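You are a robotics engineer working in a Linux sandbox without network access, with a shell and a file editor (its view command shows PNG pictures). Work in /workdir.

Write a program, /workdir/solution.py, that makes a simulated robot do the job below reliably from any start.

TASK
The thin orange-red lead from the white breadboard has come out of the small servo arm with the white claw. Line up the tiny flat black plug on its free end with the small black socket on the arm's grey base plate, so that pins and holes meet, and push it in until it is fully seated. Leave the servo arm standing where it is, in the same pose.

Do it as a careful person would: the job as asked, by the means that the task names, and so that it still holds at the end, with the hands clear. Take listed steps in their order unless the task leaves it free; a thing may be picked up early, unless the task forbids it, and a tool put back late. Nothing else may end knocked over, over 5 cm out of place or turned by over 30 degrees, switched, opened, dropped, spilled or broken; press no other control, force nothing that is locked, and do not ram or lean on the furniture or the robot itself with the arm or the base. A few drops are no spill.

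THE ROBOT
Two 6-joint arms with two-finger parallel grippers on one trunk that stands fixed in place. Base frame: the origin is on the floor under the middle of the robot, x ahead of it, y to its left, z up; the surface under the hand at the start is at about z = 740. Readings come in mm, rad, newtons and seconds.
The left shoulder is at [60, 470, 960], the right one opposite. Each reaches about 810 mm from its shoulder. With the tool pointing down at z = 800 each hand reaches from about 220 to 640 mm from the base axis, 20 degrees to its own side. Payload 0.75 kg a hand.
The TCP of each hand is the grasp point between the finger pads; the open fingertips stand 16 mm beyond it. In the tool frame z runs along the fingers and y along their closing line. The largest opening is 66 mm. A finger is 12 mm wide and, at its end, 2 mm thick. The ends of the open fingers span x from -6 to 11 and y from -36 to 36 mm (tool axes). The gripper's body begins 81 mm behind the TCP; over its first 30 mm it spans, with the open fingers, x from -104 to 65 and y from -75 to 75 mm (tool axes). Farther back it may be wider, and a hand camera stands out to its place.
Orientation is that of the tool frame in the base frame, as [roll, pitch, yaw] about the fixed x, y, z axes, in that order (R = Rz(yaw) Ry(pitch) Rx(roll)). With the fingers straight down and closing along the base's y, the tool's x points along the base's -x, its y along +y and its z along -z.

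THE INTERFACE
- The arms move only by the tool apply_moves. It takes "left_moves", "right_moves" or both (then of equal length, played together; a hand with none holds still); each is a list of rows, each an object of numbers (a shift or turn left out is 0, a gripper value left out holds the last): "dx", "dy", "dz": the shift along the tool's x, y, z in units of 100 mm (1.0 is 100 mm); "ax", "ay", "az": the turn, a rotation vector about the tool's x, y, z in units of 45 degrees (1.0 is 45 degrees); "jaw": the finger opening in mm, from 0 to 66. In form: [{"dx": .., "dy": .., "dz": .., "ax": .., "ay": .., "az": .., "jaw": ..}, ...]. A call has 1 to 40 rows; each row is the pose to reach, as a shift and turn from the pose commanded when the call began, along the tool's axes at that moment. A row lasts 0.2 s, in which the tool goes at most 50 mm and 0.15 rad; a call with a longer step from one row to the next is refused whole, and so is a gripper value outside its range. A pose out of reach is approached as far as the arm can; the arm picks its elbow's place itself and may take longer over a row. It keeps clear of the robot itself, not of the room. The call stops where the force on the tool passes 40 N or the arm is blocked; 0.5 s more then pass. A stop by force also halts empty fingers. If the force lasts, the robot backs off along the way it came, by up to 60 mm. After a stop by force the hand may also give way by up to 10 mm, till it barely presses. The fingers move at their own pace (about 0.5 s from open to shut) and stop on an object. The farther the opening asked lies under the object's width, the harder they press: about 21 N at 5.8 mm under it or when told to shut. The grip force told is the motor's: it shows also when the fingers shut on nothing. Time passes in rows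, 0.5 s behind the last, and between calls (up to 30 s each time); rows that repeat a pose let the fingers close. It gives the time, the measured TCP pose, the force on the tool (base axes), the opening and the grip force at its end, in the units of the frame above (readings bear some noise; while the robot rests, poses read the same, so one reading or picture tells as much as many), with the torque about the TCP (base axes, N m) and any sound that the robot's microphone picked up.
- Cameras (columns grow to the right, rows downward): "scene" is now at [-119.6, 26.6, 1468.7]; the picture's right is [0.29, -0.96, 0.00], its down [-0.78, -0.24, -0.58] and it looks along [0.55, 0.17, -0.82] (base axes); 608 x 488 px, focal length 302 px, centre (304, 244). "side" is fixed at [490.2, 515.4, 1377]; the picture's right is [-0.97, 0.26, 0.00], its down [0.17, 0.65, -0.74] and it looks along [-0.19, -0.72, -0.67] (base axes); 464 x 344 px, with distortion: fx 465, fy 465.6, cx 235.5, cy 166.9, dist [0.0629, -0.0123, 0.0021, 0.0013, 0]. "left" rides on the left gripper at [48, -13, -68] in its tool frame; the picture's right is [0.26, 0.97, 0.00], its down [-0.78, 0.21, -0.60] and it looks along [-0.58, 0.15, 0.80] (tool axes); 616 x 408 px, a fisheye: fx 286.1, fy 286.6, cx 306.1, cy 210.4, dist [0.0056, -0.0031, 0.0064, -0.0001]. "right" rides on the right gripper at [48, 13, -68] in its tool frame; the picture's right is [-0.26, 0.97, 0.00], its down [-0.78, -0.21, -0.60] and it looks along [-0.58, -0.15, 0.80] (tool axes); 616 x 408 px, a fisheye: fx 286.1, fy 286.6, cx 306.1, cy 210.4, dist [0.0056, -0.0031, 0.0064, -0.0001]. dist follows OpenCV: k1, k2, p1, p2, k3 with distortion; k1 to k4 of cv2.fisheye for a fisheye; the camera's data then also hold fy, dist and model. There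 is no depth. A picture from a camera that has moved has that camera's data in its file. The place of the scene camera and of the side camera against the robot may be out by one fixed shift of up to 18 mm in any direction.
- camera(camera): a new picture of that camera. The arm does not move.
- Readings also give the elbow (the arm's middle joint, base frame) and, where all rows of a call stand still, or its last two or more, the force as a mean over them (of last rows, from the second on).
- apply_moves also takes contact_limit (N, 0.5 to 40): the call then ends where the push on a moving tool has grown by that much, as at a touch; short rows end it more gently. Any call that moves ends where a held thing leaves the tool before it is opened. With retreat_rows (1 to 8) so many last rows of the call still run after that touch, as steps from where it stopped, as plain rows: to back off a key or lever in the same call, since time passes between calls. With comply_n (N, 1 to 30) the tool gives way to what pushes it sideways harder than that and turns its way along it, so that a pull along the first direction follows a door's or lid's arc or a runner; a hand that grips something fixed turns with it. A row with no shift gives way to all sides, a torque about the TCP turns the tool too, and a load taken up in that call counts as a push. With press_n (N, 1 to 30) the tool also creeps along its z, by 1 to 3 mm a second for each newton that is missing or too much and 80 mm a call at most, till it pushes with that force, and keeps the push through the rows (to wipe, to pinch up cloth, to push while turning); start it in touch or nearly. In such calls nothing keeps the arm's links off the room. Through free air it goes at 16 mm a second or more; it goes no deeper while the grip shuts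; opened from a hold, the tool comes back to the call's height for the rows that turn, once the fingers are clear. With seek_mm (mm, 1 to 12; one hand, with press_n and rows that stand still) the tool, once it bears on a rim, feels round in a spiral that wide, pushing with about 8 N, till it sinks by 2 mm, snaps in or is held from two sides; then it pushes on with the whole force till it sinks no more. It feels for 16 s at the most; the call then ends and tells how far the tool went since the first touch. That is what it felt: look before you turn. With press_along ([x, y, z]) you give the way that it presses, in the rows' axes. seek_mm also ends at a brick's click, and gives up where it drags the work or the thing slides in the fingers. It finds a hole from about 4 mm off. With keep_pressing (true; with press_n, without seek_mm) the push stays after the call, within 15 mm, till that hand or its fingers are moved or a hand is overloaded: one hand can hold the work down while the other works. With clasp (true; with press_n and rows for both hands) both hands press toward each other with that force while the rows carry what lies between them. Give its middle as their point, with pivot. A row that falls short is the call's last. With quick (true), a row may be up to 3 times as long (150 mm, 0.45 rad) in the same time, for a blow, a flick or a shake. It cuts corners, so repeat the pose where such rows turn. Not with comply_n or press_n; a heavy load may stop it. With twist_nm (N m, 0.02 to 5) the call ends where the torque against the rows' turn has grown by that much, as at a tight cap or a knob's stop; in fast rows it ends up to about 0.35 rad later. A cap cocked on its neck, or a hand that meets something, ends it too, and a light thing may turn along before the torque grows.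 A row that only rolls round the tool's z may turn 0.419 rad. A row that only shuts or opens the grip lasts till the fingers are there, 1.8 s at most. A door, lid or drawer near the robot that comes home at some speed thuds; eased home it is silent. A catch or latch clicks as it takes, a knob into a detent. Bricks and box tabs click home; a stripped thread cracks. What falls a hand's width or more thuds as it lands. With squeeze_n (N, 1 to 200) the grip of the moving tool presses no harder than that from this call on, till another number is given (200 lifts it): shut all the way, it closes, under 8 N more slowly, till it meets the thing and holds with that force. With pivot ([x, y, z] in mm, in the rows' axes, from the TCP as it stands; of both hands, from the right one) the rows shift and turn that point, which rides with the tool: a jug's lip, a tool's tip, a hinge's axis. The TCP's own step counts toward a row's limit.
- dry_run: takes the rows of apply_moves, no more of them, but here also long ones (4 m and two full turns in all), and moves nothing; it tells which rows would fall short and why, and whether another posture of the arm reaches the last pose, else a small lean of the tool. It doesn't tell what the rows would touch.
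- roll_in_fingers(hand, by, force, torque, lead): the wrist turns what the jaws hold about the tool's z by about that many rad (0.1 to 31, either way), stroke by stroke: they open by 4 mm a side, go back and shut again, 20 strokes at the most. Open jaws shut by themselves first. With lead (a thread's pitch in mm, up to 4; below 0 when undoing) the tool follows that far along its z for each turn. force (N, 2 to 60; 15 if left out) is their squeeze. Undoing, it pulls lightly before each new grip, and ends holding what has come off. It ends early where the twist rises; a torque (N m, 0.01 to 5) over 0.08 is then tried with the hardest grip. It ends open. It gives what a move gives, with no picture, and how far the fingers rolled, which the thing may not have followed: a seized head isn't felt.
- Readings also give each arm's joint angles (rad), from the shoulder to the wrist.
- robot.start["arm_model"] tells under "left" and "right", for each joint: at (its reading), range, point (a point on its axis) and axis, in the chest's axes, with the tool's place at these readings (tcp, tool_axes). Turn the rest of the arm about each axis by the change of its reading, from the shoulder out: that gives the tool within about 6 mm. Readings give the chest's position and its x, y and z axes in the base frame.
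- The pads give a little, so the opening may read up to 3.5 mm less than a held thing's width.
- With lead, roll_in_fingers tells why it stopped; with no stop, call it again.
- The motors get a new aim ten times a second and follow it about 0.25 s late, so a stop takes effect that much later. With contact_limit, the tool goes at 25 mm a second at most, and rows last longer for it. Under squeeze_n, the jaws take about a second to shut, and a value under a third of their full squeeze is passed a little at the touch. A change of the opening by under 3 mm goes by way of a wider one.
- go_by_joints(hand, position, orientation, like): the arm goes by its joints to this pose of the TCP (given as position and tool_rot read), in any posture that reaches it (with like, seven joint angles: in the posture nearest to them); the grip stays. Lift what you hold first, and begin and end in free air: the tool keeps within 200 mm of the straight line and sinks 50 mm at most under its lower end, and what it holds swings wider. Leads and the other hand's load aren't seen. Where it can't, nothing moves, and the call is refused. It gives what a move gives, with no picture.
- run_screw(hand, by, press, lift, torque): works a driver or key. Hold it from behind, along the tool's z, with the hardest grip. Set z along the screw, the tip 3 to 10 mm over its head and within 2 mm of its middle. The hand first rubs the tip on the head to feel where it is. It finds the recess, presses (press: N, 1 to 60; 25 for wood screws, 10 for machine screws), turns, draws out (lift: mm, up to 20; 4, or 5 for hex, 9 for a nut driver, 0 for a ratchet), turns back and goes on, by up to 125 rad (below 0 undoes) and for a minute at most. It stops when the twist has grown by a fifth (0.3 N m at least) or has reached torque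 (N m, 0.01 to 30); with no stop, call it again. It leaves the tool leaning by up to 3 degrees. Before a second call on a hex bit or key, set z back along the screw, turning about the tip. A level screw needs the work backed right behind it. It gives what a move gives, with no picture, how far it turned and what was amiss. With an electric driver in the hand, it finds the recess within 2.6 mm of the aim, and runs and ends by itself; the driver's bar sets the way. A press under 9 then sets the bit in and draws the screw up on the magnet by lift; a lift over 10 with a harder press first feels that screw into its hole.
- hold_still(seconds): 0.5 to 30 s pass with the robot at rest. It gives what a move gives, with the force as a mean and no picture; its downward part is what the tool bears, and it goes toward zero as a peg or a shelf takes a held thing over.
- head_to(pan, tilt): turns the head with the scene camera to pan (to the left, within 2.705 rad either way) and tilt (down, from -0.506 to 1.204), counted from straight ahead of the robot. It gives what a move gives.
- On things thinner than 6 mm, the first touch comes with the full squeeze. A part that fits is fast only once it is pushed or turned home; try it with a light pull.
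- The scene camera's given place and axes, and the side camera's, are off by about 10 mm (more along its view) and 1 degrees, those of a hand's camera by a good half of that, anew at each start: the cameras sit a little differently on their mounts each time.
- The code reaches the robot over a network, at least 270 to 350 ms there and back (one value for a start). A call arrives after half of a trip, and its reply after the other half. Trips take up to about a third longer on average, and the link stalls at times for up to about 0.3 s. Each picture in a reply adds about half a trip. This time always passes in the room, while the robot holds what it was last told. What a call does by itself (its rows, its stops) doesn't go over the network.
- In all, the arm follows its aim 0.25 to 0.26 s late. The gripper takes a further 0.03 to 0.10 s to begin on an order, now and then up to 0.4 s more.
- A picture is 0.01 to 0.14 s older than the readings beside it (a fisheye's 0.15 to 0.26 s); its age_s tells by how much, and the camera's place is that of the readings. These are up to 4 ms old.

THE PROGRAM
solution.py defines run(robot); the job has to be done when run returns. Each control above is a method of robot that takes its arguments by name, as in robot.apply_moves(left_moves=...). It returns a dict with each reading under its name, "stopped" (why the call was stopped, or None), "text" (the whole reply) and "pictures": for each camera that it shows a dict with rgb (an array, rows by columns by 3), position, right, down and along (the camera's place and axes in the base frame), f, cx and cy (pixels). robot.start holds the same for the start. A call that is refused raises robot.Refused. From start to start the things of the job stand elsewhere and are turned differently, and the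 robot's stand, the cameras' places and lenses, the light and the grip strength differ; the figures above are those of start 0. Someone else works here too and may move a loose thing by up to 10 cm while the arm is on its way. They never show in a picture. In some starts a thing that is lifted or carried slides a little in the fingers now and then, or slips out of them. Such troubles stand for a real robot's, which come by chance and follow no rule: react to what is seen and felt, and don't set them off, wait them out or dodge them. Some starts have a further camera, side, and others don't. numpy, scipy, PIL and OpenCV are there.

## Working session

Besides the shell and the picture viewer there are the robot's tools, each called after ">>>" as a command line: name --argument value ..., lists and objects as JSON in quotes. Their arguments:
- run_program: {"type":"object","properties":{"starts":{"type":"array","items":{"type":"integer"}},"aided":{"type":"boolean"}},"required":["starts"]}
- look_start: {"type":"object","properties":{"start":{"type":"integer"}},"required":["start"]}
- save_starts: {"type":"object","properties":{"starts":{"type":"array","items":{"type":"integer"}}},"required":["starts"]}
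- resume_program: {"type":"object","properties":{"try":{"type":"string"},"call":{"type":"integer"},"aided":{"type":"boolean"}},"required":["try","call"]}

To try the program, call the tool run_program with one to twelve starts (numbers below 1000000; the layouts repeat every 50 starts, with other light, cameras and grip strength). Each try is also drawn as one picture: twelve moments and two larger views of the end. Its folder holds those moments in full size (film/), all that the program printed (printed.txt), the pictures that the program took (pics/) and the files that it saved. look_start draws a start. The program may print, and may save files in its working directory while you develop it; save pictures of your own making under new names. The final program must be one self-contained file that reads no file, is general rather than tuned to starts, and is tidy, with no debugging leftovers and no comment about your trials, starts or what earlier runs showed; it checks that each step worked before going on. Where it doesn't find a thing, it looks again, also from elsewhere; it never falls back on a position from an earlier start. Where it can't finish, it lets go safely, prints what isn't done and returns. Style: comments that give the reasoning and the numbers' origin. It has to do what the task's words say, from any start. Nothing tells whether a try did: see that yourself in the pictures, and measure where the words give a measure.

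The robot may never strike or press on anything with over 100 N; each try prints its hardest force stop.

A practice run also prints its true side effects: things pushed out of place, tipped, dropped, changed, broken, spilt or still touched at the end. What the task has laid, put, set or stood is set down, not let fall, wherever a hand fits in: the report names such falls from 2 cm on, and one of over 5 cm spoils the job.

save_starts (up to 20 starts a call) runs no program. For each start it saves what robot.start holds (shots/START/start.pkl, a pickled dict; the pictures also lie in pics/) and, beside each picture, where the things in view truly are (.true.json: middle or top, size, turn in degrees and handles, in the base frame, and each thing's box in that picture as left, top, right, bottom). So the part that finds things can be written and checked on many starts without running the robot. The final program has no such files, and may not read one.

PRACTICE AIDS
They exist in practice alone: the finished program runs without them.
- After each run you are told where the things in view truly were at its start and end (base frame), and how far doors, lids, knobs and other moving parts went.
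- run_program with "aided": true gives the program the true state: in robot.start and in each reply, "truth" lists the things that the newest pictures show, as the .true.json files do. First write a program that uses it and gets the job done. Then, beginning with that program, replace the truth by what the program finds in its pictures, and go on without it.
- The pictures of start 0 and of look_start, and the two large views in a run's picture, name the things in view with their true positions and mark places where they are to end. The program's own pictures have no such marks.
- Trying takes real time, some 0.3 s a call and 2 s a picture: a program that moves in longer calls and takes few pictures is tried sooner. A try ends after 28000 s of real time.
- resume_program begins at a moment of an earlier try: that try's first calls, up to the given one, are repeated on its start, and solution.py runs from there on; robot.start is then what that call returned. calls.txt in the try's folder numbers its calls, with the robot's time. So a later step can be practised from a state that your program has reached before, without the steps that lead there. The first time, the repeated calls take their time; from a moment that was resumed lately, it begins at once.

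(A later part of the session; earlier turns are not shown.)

```bash
cd /workdir/dev; ls; wc -l src/*.py; cat mk.sh
```

```text
a_.py
ba.py
base0.py
cal.py
cal2.pkl
cal2.py
cal3.py
d.py
dbg.py
dyn.py
e1.py
e2.py
e3.py
ed.py
ev.py
fing.py
fing2.py
jit.py
lib.py
mk.sh
mkset.py
mkset2.py
mont.py
offer.py
offer2_80.py
old_90_job.py
reach.py
rigfit.py
rigfit2.py
seat.py
shapes.py
src
src_036
src_039
src_043
src_045
src_049
src_050
src_058
src_059
src_060
src_061b
src_067
src_old
strip.py
t.py
t1.py
t_ctl.py
t_dep.py
t_dep2.py
t_dr2.py
t_drags.py
t_edge.py
t_far.py
t_fit.py
t_g.py
t_ins.py
t_l45.py
t_l7.py
t_map.py
t_off.py
t_pick.py
t_plan.py
t_plug.py
t_pop.py
t_pull.py
t_pull2.py
t_route.py
t_route2.py
t_s1.py
t_s2.py
t_s3.py
t_s4.py
t_s5.py
t_s6.py
t_sc.py
t_st2.py
t_stop.py
t_sv.py
t_swing.py
t_swing2.py
t_trace.py
t_v.py
t_wo.py
top.py
util.py
v1.py
v2.py
vp.py
x0.py
x1.py
x2.py
x3.py
x4.py
x5.py
x6.py
x7.py
x8.py
x9.py
y1.py
y10.py
y11.py
y12.py
y13.py
y14.py
y15.py
y16.py
y2.py
y3.py
y4.py
y5.py
y6.py
y7.py
y8.py
y9.py
   13 src/00_head.py
  136 src/10_geom.py
  235 src/20_view.py
   73 src/30_rig.py
  169 src/40_plug.py
  208 src/50_arm.py
  128 src/60_bench.py
  254 src/70_survey.py
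  233 src/80_grips.py
  347 src/90_job.py
 1796 total
#!/bin/sh
# mk.sh: dev build;  mk.sh final: without the debugging lines
cd /workdir/dev
if [ "$1" = final ]; then cat src/*.py | grep -v 'DBG' > ../solution.py; else cat src/*.py dbg.py $1 > ../solution.py; fi
python -m py_compile ../solution.py && wc -l ../solution.py
```

```bash
cd /workdir/dev; cat src/90_job.py
```

```text
# ---------------------------------------------------------------- the job

HOVER = 10.0  # above the seat; the lead's arch then still passes under the boom
ABOVE = pose([-6, 0, HOVER])  # a little away from the servo, as the hand arrives some millimetres off
SLACK = 12.0
ATTEMPTS, PATIENCE = 16, 1800.0  # seconds; an attempt takes about 100


class Job(Planner):
    def __init__(self, link):
        super().__init__(link)
        self.expected = None  # where the plug was left
        self.working = None   # the arm whose hand is down among the things
        self.put_down = None  # the tool pose at which that hand, if shut, can let go
        self.tugged = False   # whether the plug has once come out on being let go

    def attempt(self):
        """One go at the job, from wherever the plug lies; tells whether it ended seated."""
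        if self.rig_has_moved():
            self.survey()
        plug, lead = self.find_plug(self.expected)
        self.expected, grip = lead[0], Grip(np.inf)
        if plug is not None:
            self.seen.append((plug, lead))
            grip = self.plan_grip(plug, lead)
        drag = self.plan_drag(lead) if grip.cost > 2.5 else Drag(np.inf)
        # Each drag that did not help counts against the next.
        if drag.cost + len(self.drags) < grip.cost:
            self.drag(drag, lead)
            return False
        if np.isinf(grip.cost):
            self.rig_pixels = None  # the next attempt surveys the bench anew
            raise Failed("neither hand can get at the plug or its lead")
        self.tried.append(grip)
        self.plug_in(grip, self.pick(grip, plug))
        seated = grip.arm.tool
        self.let_go()
        if not self.link.snapped:
            self.tugged = True
            raise Failed("the plug came out again when it was let go")
        if not self.display_lit():
            self.unplug(grip, seated)
            raise Failed("the display stays dark, so the pins have not met")
        return True

    def stand_off(self, arm, tool, opening):
        self.park(self.other(arm))
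        self.travel(arm, tool @ STAND_OFF, opening)
        arm.creep(tool @ STAND_OFF)
        self.check_rig()
        self.working = arm

    def check_rig(self):
        if self.rig_has_moved():
            raise Failed("the servo arm has been moved")

    def close_on(self, arm, tool):
        for back in (12, 5, 2, 0, -0.5):  # friction stops the hand a little short
            arm.creep(tool @ pose([0, 0, -back]))
        self.put_down = tool
        arm.grip(0, 5)

    def drag(self, drag, lead):
        """Draws the lead along the bench; the plug trails and stands up again by itself."""
        arm = drag.arm
        self.drags.append(drag)
        self.stand_off(arm, drag.start, 16)
        arm.creep(drag.start @ pose([0, 0, -35]))
        self.close_on(arm, self.aim_at_lead(arm, drag.start, lead))
        self.carry(arm, drag.end)
        self.put_down = drag.end
        # The lead is too thin to show in the opening, but the camera sees it leave the fingers.
        view = arm.look()
        seam = view.silhouette(arm.tool, boxes([5, -7, 0, 13, 7, 18]))
        DBG('lead', arm.opening, float(view.orange[seam].max()))
        if view.orange[seam].max() < 0.3:
            raise Failed("the lead has not come along")
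        self.expected = self.expected + drag.shift

    def aim_at_lead(self, arm, tool, lead):
        """Corrects the tool pose by where the lead shows from just behind it."""
        view, near = arm.look(), lead[length(lead - apply(tool, FINGERTIP)) < 40]
        shifts = np.stack(combinations(np.arange(-6, 7), np.arange(-12, 13), [0]), axis=1) @ tool[:3, :3].T
        pixels = view.project(near + shifts[:, None])
        wire = np.minimum(2 * cv2.GaussianBlur(view.orange, (0, 0), 2), 1)
        share = sample(wire, pixels, mode="constant").sum(axis=1) / np.maximum(view.sees(pixels).sum(axis=1), 6)
        best = np.argmax(share - 0.01 * length(shifts))
        DBG('aim', shifts[best] @ tool[:3, :3], float(share[best]))
        if share[best] < 0.4:
            raise Failed("the lead is not where it was seen")
        arm.creep(shifted(tool, shifts[best]) @ pose([0, 0, -25]))
        return shifted(tool, shifts[best])

    def carry(self, arm, goal):
        """Takes what the hand holds to goal, just clear of the bench, and sets it down."""
        arm.follow(arm.sweep(arm.tool, shifted(arm.tool, [0, 0, 5])))
        arm.follow(self.low_route(arm, shifted(goal, [0, 0, 5])))
        for _ in range(2):
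            arm.creep(goal)

    def pick(self, grip, plug):
        """Takes the plug, looking at it again on the way in; gives its pose in the hand."""
        arm, approach = grip.arm, inv(plug) @ grip.tool
        self.stand_off(arm, grip.tool, grip.opening)
        x, found = np.zeros(6), False
        for back in (35, 20, 12):
            # Each picture is fitted alone: the play in the joints spoils so short a baseline.
            view = arm.look()
            sight = (view, lambda x: inv(view.frame) @ nudged(plug, x), plug_outline(view))
            slide = view.frame[:3, :3] @ best_slide(view, sight[1](x), sight[2])
            fit, _, share = fit_outlines([sight], [3, 3, 2, 0.03, 0.03, 0.03], (5, 4, 3, 2, 2), x + [*slide, 0, 0, 0])
            (DBG if back == 12 else DBG2)('approach', fit[:3], np.degrees(fit[3:]), share)
            # From close by the lead may hide much of the plug; then the last good fit stands.
            if share > 0.5:
                x, found = fit, True
            elif not found or share < 0.25:
                raise Failed("the plug is not where it was seen")
            arm.creep(nudged(plug, x) @ approach @ pose([0, 0, -back]))
        self.close_on(arm, nudged(plug, x) @ approach)
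        self.expected = None
        arm.follow(arm.sweep(arm.tool, self.put_down @ pose([0, 0, -20])))
        return self.sight_held(grip, grip.held)

    def sight_held(self, grip, held, proof=0.0):
        """The plug's pose in the hand, seen against the bright bench.

        It stays as held says unless a share of proof of its outline fits another one.
        """
        arm = grip.arm
        # The pads give by about a millimetre, and a plug that sits askew is wider.
        if not 0.85 * grip.width - 1 < arm.opening < grip.width + 2:
            raise Failed(f"the fingers are {arm.opening} mm apart, not on the plug as planned")
        view, sightline = arm.look(), about(Y, np.arctan2(*(held - arm.mount)[[0, 2], 3]))

        def moved(x):
            return nudged(held, np.r_[sightline @ x[:3], x[3:]])

        sight = (view, lambda x: inv(arm.mount) @ moved(x), plug_outline(view))
        # Between the pads it can slide and pivot. Held edgewise it may also sit askew, but it is
        # seen face on, so blur changes its outline more than its distance or a pivot does.
        spread = [1.5, 0.3, 0.15, 0.04, 0.025, 0.04] if grip.width == EDGEWISE else [1.5, 0.2, 1.5, 0.02, 0.08, 0.02]
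        fits = []
        for across, deep, angle in itertools.product((0, -3, 3), (0, -3, 3), (0, -0.3, 0.3)):
            x, _, share = fit_outlines([sight], spread, (6, 4, 3, 2, 2), [across, 0, deep, 0, angle, 0])
            # An outline that the near finger hides speaks neither for nor against a pose.
            shown = len(sight[2](sight[1](x))[0])
            fits.append((x, 0.5 + (share - 0.5) * shown / (shown + 4)))
        x, share = max(fits, key=lambda fit: fit[1] - 0.02 * length(fit[0] / spread))
        DBG('held', arm.opening, x[:3], np.degrees(x[3:]), share)
        if share < 0.4:
            raise Failed("the plug does not show between the fingers")
        return moved(x) if share > proof else held

    def plug_in(self, grip, held):
        arm = grip.arm
        self.check_rig()
        # The plug may slide on the way, so look again where it last has a bright ground.
        path = np.array([arm.tool, *self.low_route(arm, self.rig @ ABOVE @ self.seat_for(grip, held) @ inv(held))])
        eyes, plugs = (apply(inv(self.rig) @ path, part[:3, 3]) for part in (arm.mount, held))
        bright = np.isinf(hits(eyes, unit(plugs - eyes), RIG, 12.0))
        way = path[:np.flatnonzero(bright).max(initial=0) + 1]
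        for proof in (0.6, 0.0):
            arm.follow(way)
            held, opening = self.sight_held(grip, held, proof), arm.opening
            seat = self.seat_for(grip, held)
            above = self.rig @ ABOVE @ seat @ inv(held)
            if (grip.wound or self.tugged) and self.overstretch > -40:
                self.gain_slack(arm, above)
            arm.follow(self.low_route(arm, above))
            arm.creep(above)
            if self.insert(grip, self.sight_socket(arm, held) @ seat, held, opening):
                return
            arm.creep(above)
            way = self.low_route(arm, way[-1])
        raise Failed("the plug does not go into the socket")

    def seat_for(self, grip, held):
        (cost,), (seat,) = self.seating(grip.arm, held[None], grip.width, -0.5)
        if np.isinf(cost):
            raise Failed("held like this, the plug cannot be brought to the socket")
        DBG2('seat', cost, tw(inv(SEAT) @ seat))
        return seat

    def gain_slack(self, arm, above):
        """Draws a lead that barely reaches a little past the socket, so that it does not pull the plug out."""
        away = apply(above, FINGERTIP) - self.controller[:3, 3]
        shifts = about(Z, np.arange(-1.2, 1.21, 0.2)) @ (SLACK * unit(away * [1, 1, 0]))
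        gain = shifts @ unit(away) - self.effort(arm, shifted(above, shifts), arm.opening, 5.0)
        if gain.max() > 0:
            arm.follow(self.low_route(arm, shifted(above, shifts[np.argmax(gain)])))
            DBG('slack', float(gain.max()))

    def low_route(self, arm, goal):
        """A way for a hand that holds the plug or the lead: low, without stretching the lead
        and without winding it round the servo arm."""
        ends, anchor = apply(inv(self.rig) @ [arm.tool, goal], FINGERTIP), (inv(self.rig) @ self.controller)[:3, 3]

        def round_rig(points):
            return wrapped(bearing(points) - bearing(anchor))

        def allowed(tips):
            tips = apply(inv(self.rig), tips)
            # Where the lead runs past the boom it has to stay under it.
            under = np.isfinite(hits(tips * [1, 1, 0] + [0, 0, 100], unit((anchor - tips) * [1, 1, 0]), TOWER, 30.0))
            return ((tips[:, 2] > ends[:, 2].min() - 2) & (tips[:, 2] < np.maximum(ends[:, 2].max() + 2, np.where(under, 40, 65)))
                    & (length(tips - anchor) < max(length(ends - anchor).max() + MARGIN, TAUT - 25))
                    & ((np.cos(round_rig(tips) - round_rig(ends).mean()) > -0.95) | (abs(round_rig(ends[1])) > 2))
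                    & (box_distance(tips, FOOT) > min(12, box_distance(ends, FOOT).min() - 1)))
        return self.route(arm, goal, allowed)

    def sight_socket(self, arm, held):
        """The servo arm's pose as this hand sees it from here, which cancels the arm's errors."""
        view = arm.look()
        view.free[grown(view.silhouette(arm.tool @ held, [PLUG]), 6)] = 0
        pivot = SEAT[:3, 3]
        in_camera = inv(view.frame) @ self.rig @ pose(pivot)
        sight = (view, lambda x: in_camera @ from_twist(x) @ pose(-pivot), rig_outline(view))
        fits = [fit_outlines([sight], np.repeat([1.0, 0.005], 3), (7, 5, 3, 2, 2), np.r_[offset, 0, 0, 0])
                for offset in np.vstack([np.zeros(3), 3 * sphere(8)])]
        x, _, share = max(fits, key=lambda fit: fit[2] - 0.01 * length(fit[0][:3]))
        DBG('socket', x[:3], np.degrees(x[3:]), share)
        if share < 0.3:
            self.rig_pixels = None
            raise Failed("the socket is not where it was seen")
        return view.frame @ sight[1](x)

    def insert(self, grip, seat, held, opening):
        """Lowers the plug into the socket and pushes it home; tells whether it snapped in.

        It goes in within about 2 mm and 4 degrees, so after a miss it is set down a little
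        aside, and then rocked. A changed opening means that it has turned in the fingers.
        """
        arm, home = grip.arm, seat @ inv(held)
        along = unit(np.cross(home[:3, 1], [0, 0, 1]))
        lowering = [(z, 0, 0) for z in (8, 6, 4, 3, 2, 1, 0, -0.7)] + [(-1, 0, 2)] * 2
        rocking = [(-1, angle, 2) for angle in np.radians([-5, -10, -15, -7, 0, 5, 10, 15, 7, 0])]

        def goes_in(aside, steps):
            for z, angle, push in steps:
                if self.link.snapped or abs(arm.opening - opening) > 1.5:
                    break
                tool = shifted(seat @ inv(tilted(held, angle)), aside * along + [0, 0, z])
                if np.isfinite(self.effort(arm, tool[None], grip.width, -1.5)[0]):
                    arm.creep(tool, push=push)
                    (DBG if self.link.snapped else DBG2)('ins', aside, z, round(np.degrees(angle)), tw(inv(seat) @ arm.tool @ held), arm.opening)
            return self.link.snapped and self.push_home(arm)

        if goes_in(0, lowering):
            return True
        # A plug that bears on the socket too soon sits farther along the line of sight than it seemed.
        sight = seat[:3, 3] - apply(home, arm.mount[:3, 3])
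        likely = (seat - arm.tool @ held)[2, 3] * np.clip(sight @ along / (abs(sight[2]) + 1), -1.5, 1.5)
        asides = sorted((0, -2.5, 2.5, -5, 5), key=lambda aside: abs(aside - likely))
        return (any(goes_in(aside, lowering[1:]) for aside in filter(None, asides))
                or any(goes_in(aside, lowering[1:] + rocking) for aside in asides[:3]))

    def push_home(self, arm):
        """Presses the plug right down; tells whether it stays in once the hand eases off.

        It snaps in up to 2 mm off its seat, and pops out within 6 s if fingertips that bear on
        the socket keep it there. Then it gets a short push only, and slides home as it is let go.
        """
        home = arm.tool
        for pushes in ((4, 8, 8, 8, 3), (5,), (8,)):
            for push in pushes:
                arm.creep(home, push=push)
            arm.ease_off()
            if self.link.snapped:
                break
        return self.link.snapped

    def unplug(self, grip, seated):
        self.stand_off(grip.arm, seated, grip.width + 4)
        self.close_on(grip.arm, seated)
        self.put_down, self.expected = grip.tool, None
        grip.arm.creep(shifted(seated, [0, 0, HOVER]))

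    def let_go(self):
        """Sets down what the hand holds, unless it is plugged in, and draws the fingers off it."""
        arm, put_down = self.working, self.put_down
        self.working = self.put_down = None
        if arm is None:
            return
        if put_down is not None and arm.holding and not self.link.snapped and apart(arm.tool, put_down) > 5:
            with reported():
                self.carry(arm, put_down)
        if self.expected is None:
            self.expected = np.r_[apply(arm.tool, FINGERTIP)[:2], TABLE + 10]
        start, opening = arm.tool, arm.opening
        if put_down is not None:
            arm.grip(opening + 5, 5)
            # The hand wavers by 2 mm as it rises, so the fingers open further. Where the servo
            # leaves one of them no room, the hand gives way to the other side.
            aside = max(np.outer([0, -4, 4], [0, 1, 0]), key=lambda shift: min(self.clearance(start @ pose(shift), opening + 14), 6))
            arm.creep(start @ pose(0.4 * aside), opening + 9)
            start = start @ pose(aside)
            arm.creep(start, opening + 14)
        way = self.way_out(arm, start)
        for tool in way[:7]:
            arm.creep(tool)
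        arm.follow(way[7:])

    def way_out(self, arm, start):
        """Tool poses that draw the fingers back, tipping the hand where that spares the arm a stretch."""
        tips = np.stack(combinations(*[(0, -0.1, 0.1, -0.2, 0.2)] * 2, [0]), axis=1)
        # Short steps at first give the lead time to slide off the fingers.
        shares = [0.04, 0.08, 0.13, 0.19, 0.26, 0.34, 0.45, 0.6, 0.8, 1]
        ways = np.array([start @ from_twist(np.outer(shares, [*STAND_OFF[:3, 3], *tip])) for tip in tips])
        return ways[np.argmin(self.effort(arm, ways[:, -3:], arm.opening, 0.5).max(axis=1) + length(tips / 0.1) ** 2)]

    def display_lit(self):
        """Whether the display on the base plate shows its cyan text, some 200 square mm of it."""
        middle, views = apply(self.rig, RIG[1].mean(axis=0)), []
        arm = self.take_turn(middle)
        for _ in range(3):
            view = self.view_of(arm, middle, (200, 250, 300), views, small=True)
            views.append(view)
            red, green, blue = view.rgb[grown(view.silhouette(self.rig, RIG[1:2]), 8)].T
            cyan = (np.minimum(green, blue) > red + 40) & (green > 100)
            area = cyan.sum() * (length(middle - view.frame[:3, 3]) / view.focal[0]) ** 2
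            DBG('cyan', float(area))
            if area > 25:
                return True
        return False


def run(robot):
    job, lit = Job(Link(robot)), False
    for _ in range(ATTEMPTS):
        with reported():
            lit = job.attempt()
        with reported():
            job.let_go()
        if job.link.snapped or job.link.state["t"] > PATIENCE:
            break
    for arm in job.arms:
        with reported():
            job.park(arm)
    if not job.link.snapped:
        print("Not done: the plug is not in its socket.")
        return
    if not lit:
        print("Not sure: the plug is in its socket, but the display was not seen to light.")
    if job.overstretch > 30:
        print("The socket lies at the end of the lead's reach, so the breadboard may have been drawn along.")
```

```bash
cd /workdir/dev; cat src/00_head.py src/10_geom.py src/20_view.py src/30_rig.py
```

```text
"""Plugs the breadboard's orange-red lead back into the socket on the servo arm's base plate.

The plug is 3 mm thick and the hands lie millimetres and degrees from where they are read,
so everything is measured with the camera of the hand that does the work:

1. The servo arm is found, and serves to calibrate both arms and their cameras.
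2. The plug and the course of its lead are found in three close views.
3. A grip is chosen that fits both there and at the socket. If there is no good one, a hand
   first draws the lead along the bench to a better spot.
4. The plug is picked up, measured in the fingers, carried low and pushed home.
5. It counts as done when it was heard to snap in, stays in with the hands clear, and the
   servo arm's display has lit. After any failed step the hand lets go and looks again.
"""
import collections
import contextlib
import copy
import functools
import itertools
import re

import cv2
import numpy as np
from scipy.ndimage import gaussian_filter1d, map_coordinates
from scipy.optimize import least_squares
from scipy.spatial.transform import Rotation

TABLE = 740.0
HANDS = ("left", "right")
X, Y, Z = range(3)


class Failed(Exception):
    """A step did not work; the message says what was seen or felt."""


@contextlib.contextmanager
def reported():
    """Prints why a step failed, and goes on."""
    try:
        yield
    except Failed as failure:
        print(failure)
    except (ValueError, IndexError, cv2.error) as error:
        DBG(traceback.format_exc())
        print(f"a picture or a plan came out empty: {error}")


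# ---------------------------------------------------------------- poses
# Poses are 4 x 4 matrices in mm, or stacks of them. A "twist" is a shift and a rotation
# vector. A box is its low and its high corner.

inv = np.linalg.inv


def pose(at=(0, 0, 0), axes=np.eye(3)):
    at = np.asarray(at, float)
    out = np.zeros(np.broadcast_shapes(at.shape[:-1], axes.shape[:-2]) + (4, 4))
    out[..., :3, :3], out[..., :3, 3], out[..., 3, 3] = axes, at, 1
    return out


def about(axis, angle):
    a, b = (axis + 1) % 3, (axis + 2) % 3
    out = np.zeros(np.shape(angle) + (3, 3))
    out[..., axis, axis] = 1
    out[..., a, a] = out[..., b, b] = np.cos(angle)
    out[..., b, a], out[..., a, b] = np.sin(angle), -np.sin(angle)
    return out


def from_twist(twist):
    twist = np.asarray(twist, float)
    return pose(twist[..., :3], Rotation.from_rotvec(twist[..., 3:6]).as_matrix())


def to_twist(frame):
    return np.concatenate([frame[..., :3, 3], Rotation.from_matrix(frame[..., :3, :3]).as_rotvec()], axis=-1)


def apply(frame, points):
    points = np.asarray(points, float)
    origin = frame[..., :3, 3] if points.ndim == 1 else frame[..., None, :3, 3]
    return points @ np.swapaxes(frame[..., :3, :3], -1, -2) + origin


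def shifted(frame, by):
    return pose(by) @ frame


def nudged(frame, twist):
    """The frame shifted, and turned about its own origin, in the axes that it is given in."""
    return pose(frame[:3, 3]) @ from_twist(twist) @ pose(axes=frame[:3, :3])


def length(v):
    return np.linalg.norm(v, axis=-1)


def unit(v):
    return v / (length(v)[..., None] + 1e-12)


def bearing(vectors):
    return np.arctan2(vectors[..., 1], vectors[..., 0])


def wrapped(angle):
    return (angle + np.pi) % (2 * np.pi) - np.pi


def combinations(*values):
    """Every combination of the values, as one flat array for each of them."""
    return [a.ravel() for a in np.meshgrid(*values, indexing="ij")]


def pointing_down(heading, lean=0.0):
    """Tool axes: fingers down, tipped by lean toward heading, where the hand's camera looks."""
    return about(Z, heading) @ about(Y, np.pi - lean)


def boxes(*rows):
    return np.array(rows, float).reshape(-1, 2, 3)


def box_skin(box, spacing):
    """Points on the faces of a box."""
    counts = ((box[1] - box[0]) / spacing).astype(int) + 2
    grid = np.stack(combinations(*map(np.linspace, *box, counts)), axis=1)
    return grid[((grid == box[0]) | (grid == box[1])).any(axis=1)]


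def box_distance(points, solids, most=60.0):
    """Distance from each point to the nearest box, below zero inside one, and capped at most."""
    out = np.full(points.shape[:-1], most)
    near = ((points > solids.min(axis=(0, 1)) - most) & (points < solids.max(axis=(0, 1)) + most)).all(axis=-1)
    close, best = np.ascontiguousarray(points[near].T, np.float32), out[near]
    for low, high in solids.astype(np.float32)[..., None]:
        gap = np.maximum(low - close, close - high)
        best = np.minimum(best, np.sqrt((np.maximum(gap, 0) ** 2).sum(axis=0)) + np.minimum(gap.max(axis=0), 0))
    out[near] = best
    return out


def hits(origin, rays, solids, grow=0.0):
    """Distance along each ray to the first box; inf for a miss."""
    rays, origin = np.where(np.abs(rays) < 1e-9, 1e-9, rays)[:, None], origin[..., None, :]
    a, b = (solids[:, 0] - grow - origin) / rays, (solids[:, 1] + grow - origin) / rays
    enter, leave = np.minimum(a, b).max(axis=2), np.maximum(a, b).min(axis=2)
    return np.where((enter < leave) & (leave > 0), enter, np.inf).min(axis=1)


# ---------------------------------------------------------------- pictures

class View:
    """One picture with its lens; frame is the camera's pose in the base frame."""

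    def __init__(self, picture):
        self.rgb = np.asarray(picture["rgb"], np.float32)
        self.grey = self.rgb.mean(axis=2)
        self.focal = np.array([picture["f"], picture.get("fy", picture["f"])])
        self.centre = np.array([picture["cx"], picture["cy"]])
        self.fisheye = picture.get("model") == "fisheye"
        self.dist = np.asarray(picture.get("dist", np.zeros(4)), float)
        axes = np.stack([picture[k] for k in ("right", "down", "along")], axis=1)
        self.frame = pose(picture["position"], Rotation.from_matrix(axes).as_matrix())
        rows, cols = np.indices(self.grey.shape)
        self.free = np.ones(self.grey.shape, np.uint8)
        if self.fisheye:
            # The image circle ends 314 px from the centre.
            self.free[np.hypot(cols - self.centre[0], rows - self.centre[1]) > 305] = 0
        # The bench is the bright thing that fills most of each picture.
        lit = self.grey >= np.percentile(self.grey[self.free > 0], 60)
        self.bench = np.median(self.rgb[lit], axis=0)

    def orange(self):
        """0 to 1: how surely a pixel shows something thin and orange, whatever the colour cast."""
        red, green, blue = np.moveaxis(cv2.GaussianBlur(self.rgb, (0, 0), 0.7) / self.bench, 2, 0)
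        warmth = (red - 0.4 * green - 0.6 * blue) / (red + 0.15)
        ridge = cv2.morphologyEx(np.maximum(warmth, 0), cv2.MORPH_TOPHAT, np.ones((15, 15)))
        return np.clip((ridge - 0.06) / 0.2, 0, 1) * self.free

    def black(self):
        """0 to 1: how surely a pixel shows something small and black; shadows are paler."""
        around = cv2.morphologyEx(cv2.blur(self.grey, (3, 3)), cv2.MORPH_CLOSE, np.ones((51, 51)))
        dark = np.clip((0.65 - self.grey / (around + 1)) / 0.25, 0, 1)
        return dark * (1 - self.orange) * self.free

    def _stretch(self, angle):
        return np.polyval(np.r_[self.dist[3::-1], 1.0], angle * angle)

    def pixels(self, points):
        """Pixels of points given in the camera's axes."""
        xy = points[..., :2]
        if self.fisheye:
            r = np.linalg.norm(xy, axis=-1) + 1e-9
            angle = np.arctan2(r, points[..., 2])
            scale = angle * self._stretch(np.minimum(angle, 1.3)) / r
        else:
            scale = 1 / np.maximum(points[..., 2], 1.0)
        return xy * scale[..., None] * self.focal + self.centre

    def rays(self, pixels):
        """Unit rays, in the camera's axes."""
        xy = (np.asarray(pixels, float) - self.centre) / self.focal
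        if not self.fisheye:
            return unit(np.concatenate([xy, np.ones_like(xy[..., :1])], axis=-1))
        bent = angle = np.linalg.norm(xy, axis=-1, keepdims=True) + 1e-9
        for _ in range(4):
            angle = bent / self._stretch(np.minimum(angle, 1.3))
        return np.concatenate([xy / bent * np.sin(angle), np.cos(angle)], axis=-1)

    def project(self, points):
        return self.pixels(apply(inv(self.frame), points))

    def on_level(self, pixels, z):
        rays = self.rays(pixels) @ self.frame[:3, :3].T
        reach = (z - self.frame[2, 3]) / np.minimum(rays[..., 2:], -1e-3)
        return self.frame[:3, 3] + reach * rays

    def silhouette(self, frame, solids):
        mask = np.zeros(self.grey.shape, np.uint8)
        for box in solids:
            corners = self.project(apply(frame, list(itertools.product(*box.T))))
            cv2.fillConvexPoly(mask, cv2.convexHull(np.round(8 * corners).astype(np.int32)), 1, shift=3)
        return mask > 0

    def sees(self, pixels):
        return sample(self.free, pixels, order=0, mode="constant") > 0

    def edges(self, pixels, normals, reach):
        """Offset along each normal to the best dark-to-bright step, and its slope."""
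        steps = np.arange(-reach - 2, reach + 2.01, 0.5)
        line = pixels[:, None] + steps[None, :, None] * normals[:, None]
        side = (normals[:, ::-1] * [1, -1])[:, None]
        profile = sum(sample(self.grey, line + k * side) for k in (-0.7, 0, 0.7)) / 3
        slope = 2 * gaussian_filter1d(profile, 1.6, axis=1, order=1, mode="nearest")
        near = np.exp(-0.5 * (steps / (1.2 * reach)) ** 2)
        best = np.argmax((slope * near)[:, 4:-4], axis=1) + 4
        left, top, right = (slope[np.arange(len(pixels)), best + k] for k in (-1, 0, 1))
        vertex = 0.5 * (left - right) / np.minimum(left - 2 * top + right, -1e-6)
        return steps[best] + 0.5 * np.clip(vertex, -1.5, 1.5), top


def sample(image, pixels, order=1, mode="nearest"):
    return map_coordinates(image, [pixels[..., 1], pixels[..., 0]], order=order, mode=mode)


def grown(mask, by):
    return cv2.dilate(mask.astype(np.uint8), cv2.getStructuringElement(cv2.MORPH_ELLIPSE, (2 * by + 1,) * 2)) > 0


def box_outline(box, eye, spacing):
    """Points on the outline of a box seen from eye, and directions that run round it."""
    points, tangents = [], []
    facing = np.array([eye < box[0], eye > box[1]])
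    for a in range(3):
        b, c = (a + 1) % 3, (a + 2) % 3
        count = max(int((box[1, a] - box[0, a]) / spacing), 1)
        for i, j in itertools.product((0, 1), repeat=2):
            if facing[i, b] == facing[j, c]:
                continue
            edge = np.empty((count, 3))
            edge[:, a] = np.linspace(box[0, a], box[1, a], count + 2)[1:-1]
            edge[:, b], edge[:, c] = box[i, b], box[j, c]
            along = np.eye(3)[a]
            along *= np.sign(np.cross(edge[0] - eye, along) @ (edge[0] - box.mean(axis=0)))
            points.append(edge)
            tangents.append(np.tile(along, (count, 1)))
    return np.vstack(points), np.vstack(tangents)


def outline_pixels(view, in_camera, points, tangents):
    """Pixels of outline points and their outward normals."""
    pixels = view.pixels(apply(in_camera, points))
    along = unit(view.pixels(apply(in_camera, points + 0.1 * tangents)) - pixels)
    return pixels, along[:, ::-1] * [-1, 1]


def best_slide(view, in_camera, outline):
    """The shift across the line of sight that lays most of a small outline on edges.

    Searching all shifts at once keeps the edge of a shadow from catching one side of it.
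    """
    points, tangents = outline(in_camera)
    if not len(points):
        return np.zeros(3)
    pixels, normals = outline_pixels(view, in_camera, points, tangents)
    slides = np.stack(combinations(*[np.arange(-12, 13.0)] * 2), axis=1)
    outer, inner = (sample(view.grey, pixels + slides[:, None] + side * normals) + 5 for side in (1.5, -1.5))
    slide = slides[np.argmax(np.clip(np.log(outer / inner), 0, 0.4).mean(axis=1))]
    middle = in_camera[:3, 3]
    return view.rays(view.pixels(middle) + slide) * length(middle) - middle


def fit_outlines(sights, spread, reaches, start=None):
    """Finds the parameters that lay dark outlines on the edges in the pictures.

    A sight is (view, place, outline): place(parameters) gives the thing's pose in the
    camera and outline(that pose) its outline. spread is each parameter's prior deviation
    from zero, and reaches are the search widths in px, round by round. Returns the
    parameters, their covariance and the share of the outline that lies on an edge.
    """
    spread = np.asarray(spread, float)
    x = np.zeros(len(spread)) if start is None else np.array(start, float)
    for reach in reaches:
        normal, pull, on_edge = np.diag(spread ** -2.0), -x / spread ** 2, [np.zeros(1)]
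        noise = max(0.4, reach / 5)
        for view, place, outline in sights:
            points, tangents = outline(place(x))
            if not len(points):
                continue
            pixels, normals = outline_pixels(view, place(x), points, tangents)
            offset, slope = view.edges(pixels, normals, reach)
            moved = np.stack([apply(place(x + step), points) for step in 1e-4 * np.eye(len(x))])
            jacobian = ((view.pixels(moved) - pixels) * normals).sum(axis=2).T / 1e-4
            # Grain gives slopes of up to 4 grey levels a pixel; outliers fade out.
            weight = np.clip((slope - 4) / 10, 0, 1) / (1 + (offset / (2 * noise)) ** 2) ** 2
            normal += jacobian.T @ (jacobian * weight[:, None]) / noise ** 2
            pull += jacobian.T @ (weight * offset) / noise ** 2
            on_edge.append((slope > 6) & (np.abs(offset) < 1.0))
        x = x + np.linalg.solve(normal, pull)
    return x, np.linalg.inv(normal), np.concatenate(on_edge).mean()


# ---------------------------------------------------------------- the fingers
# Triangulated from hand pictures at several openings, in tool axes, for the finger on
# the +y side with the jaws shut. Its inner face leans back by 6 degrees.

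FINGER_EDGES = [([5.9, -0.1, 16.0], [0.3, -0.1, 16.0], 8),
                ([-2.76, 0.24, 12.73], [-25.64, 6.61, -50.0], 16),
                ([15.45, 17.73, -20.0], [8.58, 3.14, 14.0], 12)]
FINGER_BLADE = np.array([[8.2, 0, 16], [-1.6, 0, 16], [8.2, 2.3, 16], [-1.6, 2.3, 16],
                         [-32.3, 8.5, -68], [-32.3, 30, -68], [19.7, 5.8, -42], [19.7, 27, -42]])
FINGER_ROOT = np.array([[x, y, z] for y in (6.0, 34.0) for x, z in
                        ((19, -40), (26, -44), (30, -50), (31, -58), (24, -75), (-32, -75))])
FINGERTIP = np.array([3.3, 0.0, 16.0])


def nominal_mount(hand):
    """The hand camera in the tool frame, as the robot's description gives it."""
    side = 1 if hand == "right" else -1
    along, right = np.array([-0.577, -0.153 * side, 0.802]), np.array([-0.256 * side, 0.967, 0])
    axes = np.stack([right, np.cross(along, right), along], axis=1)
    return pose([47.6, 12.6 * side, -67.7], Rotation.from_matrix(axes).as_matrix())


def finger_outline(opening):
    points, tangents = [], []
    for side, (a, b, count) in itertools.product((-1, 1), FINGER_EDGES):
        points.append((np.linspace(a, b, count) + [0, opening / 2, 0]) * [1, side, 1])
        tangents.append(np.tile(unit(np.subtract(b, a)) * [side, 1, side], (count, 1)))
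    return np.vstack(points), np.vstack(tangents)


def finger_mask(view, mount, opening):
    mask = np.zeros(view.grey.shape, np.uint8)
    for side, part in itertools.product((-1, 1), (FINGER_BLADE, FINGER_ROOT)):
        corners = apply(inv(mount), (part + [0, opening / 2, 0]) * [1, side, 1])
        for trio in itertools.combinations(corners, 3):
            rim = np.vstack([np.linspace(trio[k - 1], trio[k], 8) for k in range(3)])
            cv2.fillPoly(mask, [np.round(8 * view.pixels(rim)).astype(np.int32)], 1, shift=3)
    return mask


def fit_mount(hand, shots):
    """The camera's true place in the tool frame from (view, opening) pairs, and the fit's share."""
    nominal = nominal_mount(hand)
    shifts = np.array(list(itertools.product(range(-10, 11, 2), range(-10, 11, 2),
                                             range(-24, 25, 4))), float)
    score = np.zeros(len(shifts))
    sights = []
    for view, opening in shots:
        outline = finger_outline(opening)
        _, normals = outline_pixels(view, inv(nominal), *outline)
        pixels = view.pixels(apply(inv(nominal), outline[0]) - shifts[:, None])
        bright = (view.grey > 0.45 * np.percentile(view.grey, 85)).astype(np.float32)
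        bright = cv2.GaussianBlur(bright, (0, 0), 3)
        score += (sample(bright, pixels + 5 * normals) - sample(bright, pixels - 5 * normals)).mean(axis=1)
        sights.append((view, lambda x: inv(nominal @ from_twist(x)), lambda _, o=outline: o))
    x, _, share = fit_outlines(sights, [4, 4, 8, 0.007, 0.007, 0.007], (12, 8, 5, 3, 2, 2),
                               np.r_[shifts[np.argmax(score)], 0, 0, 0])
    return nominal @ from_twist(x), share


# ---------------------------------------------------------------- the servo arm
# Its dark parts as boxes (low corner, high corner), triangulated from hand pictures and
# scaled to its 120 x 110 mm plate. Origin: on the bench under the turntable's axis;
# x points to the claw.

RIG = boxes(
    [-57.9, 12.2, 9.2, -46.3, 29.7, 15.7],     # socket
    [-37.8, -52.7, 9.2, 37.5, -32.5, 16.6],    # display
    [-29.7, -9.8, 9.2, 10.1, 9.6, 45.3],       # base servo
    [-37.0, -9.0, 35.5, 17.2, 9.0, 38.0],      # its flange
    [-15.9, -22.3, 53.0, 15.6, 16.6, 54.6],    # turntable
    [-9.7, -20.2, 56.2, 9.7, 15.6, 95.2],      # shoulder servo
    [-12.8, -22.3, 53.2, 12.5, -20.7, 103.2],  # its bracket
    [-10.7, 23.2, 75.0, 36.1, 24.8, 96.1],     # boom: two cheeks, front and servo
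    [-10.8, -24.8, 75.0, 34.6, -23.2, 96.0],
    [34.0, -38.7, 74.0, 35.8, 24.7, 97.1],
    [35.8, -29.8, 75.7, 71.9, 9.7, 95.1],
    [-36.5, -7.7, 9.2, 17.3, 7.7, 35.1],       # from here on rough hulls of posts, knob, wrist
    [-8.6, -20.2, 95.6, 8.6, 8.6, 102.3],
    [-6.7, -36.5, 79.3, 6.7, -25.0, 92.7],
    [35.5, -36.5, 77.4, 64.3, 17.3, 93.7],
    [72.0, -21.1, 63.0, 120.0, 21.1, 91.8])
RIG_SHARP = 11  # so many of them have true edges
# What the hands keep off: the tower with the boom's cables and the white claw, and the plate.
TOWER = np.vstack([RIG[2:], boxes([10, -27, 74, 72, 25, 103], [10, -39, 74, 72, 25, 95], [120, -34, 78, 172, 34, 98])])
FOOT = np.vstack([RIG[:2], boxes([-60, -55, 0, 60, 55, 9])])


def rig_outline(view):
    def outline(in_camera):
        eye = inv(in_camera)[:3, 3]
        parts = [box_outline(box, eye, 3.0 if k else 1.0) for k, box in enumerate(RIG[:RIG_SHARP])]
        points, tangents = (np.vstack(part) for part in zip(*parts))
        pixels, normals = outline_pixels(view, in_camera, points, tangents)
        keep = view.sees(pixels - 2 * normals)
        for out in (1.0, 3.5):
            # An edge counts only where something bright lies behind it.
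            beside = pixels + out * normals
            keep &= view.sees(beside)
            keep &= np.isinf(hits(eye, view.rays(beside) @ in_camera[:3, :3], RIG))
        return points[keep], tangents[keep]
    return outline


def match_shape(view, solids, guess, reach, turns):
    """Slides and turns a dark thing on the bench till its silhouette fits; gives (score, pose).

    The score is the dark share of the silhouette less that of a rim round it.
    """
    dark = np.clip((0.55 - view.grey / view.bench.mean()) / 0.2, 0, 1).astype(np.float32)
    dark[view.free == 0] = 0.4
    middle = solids.mean(axis=(0, 1))
    centre = apply(guess, middle)
    scale = view.focal[0] / length(centre - view.frame[:3, 3])
    span = int(reach * scale) + 1
    dark = np.pad(dark, span, constant_values=0.4)
    best = (-1.0, guess)
    for angle in turns:
        turned = guess @ pose(middle, about(Z, angle)) @ pose(-middle)
        inside = view.silhouette(turned, solids)
        rim = grown(inside, int(10 * scale) + 1) & ~inside
        if not rim.any():
            continue
        x, y, w, h = cv2.boundingRect((rim | inside).astype(np.uint8))
        inside, rim = inside[y:y + h, x:x + w], rim[y:y + h, x:x + w]
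        template = (inside / inside.sum() - rim / rim.sum()).astype(np.float32)
        scores = cv2.matchTemplate(dark[y:y + h + 2 * span, x:x + w + 2 * span], template, cv2.TM_CCORR)
        _, score, _, at = cv2.minMaxLoc(scores)
        if score > best[0]:
            best = (score, shifted(turned, view.on_level(view.project(centre) + at - span, centre[2]) - centre))
    return best
```

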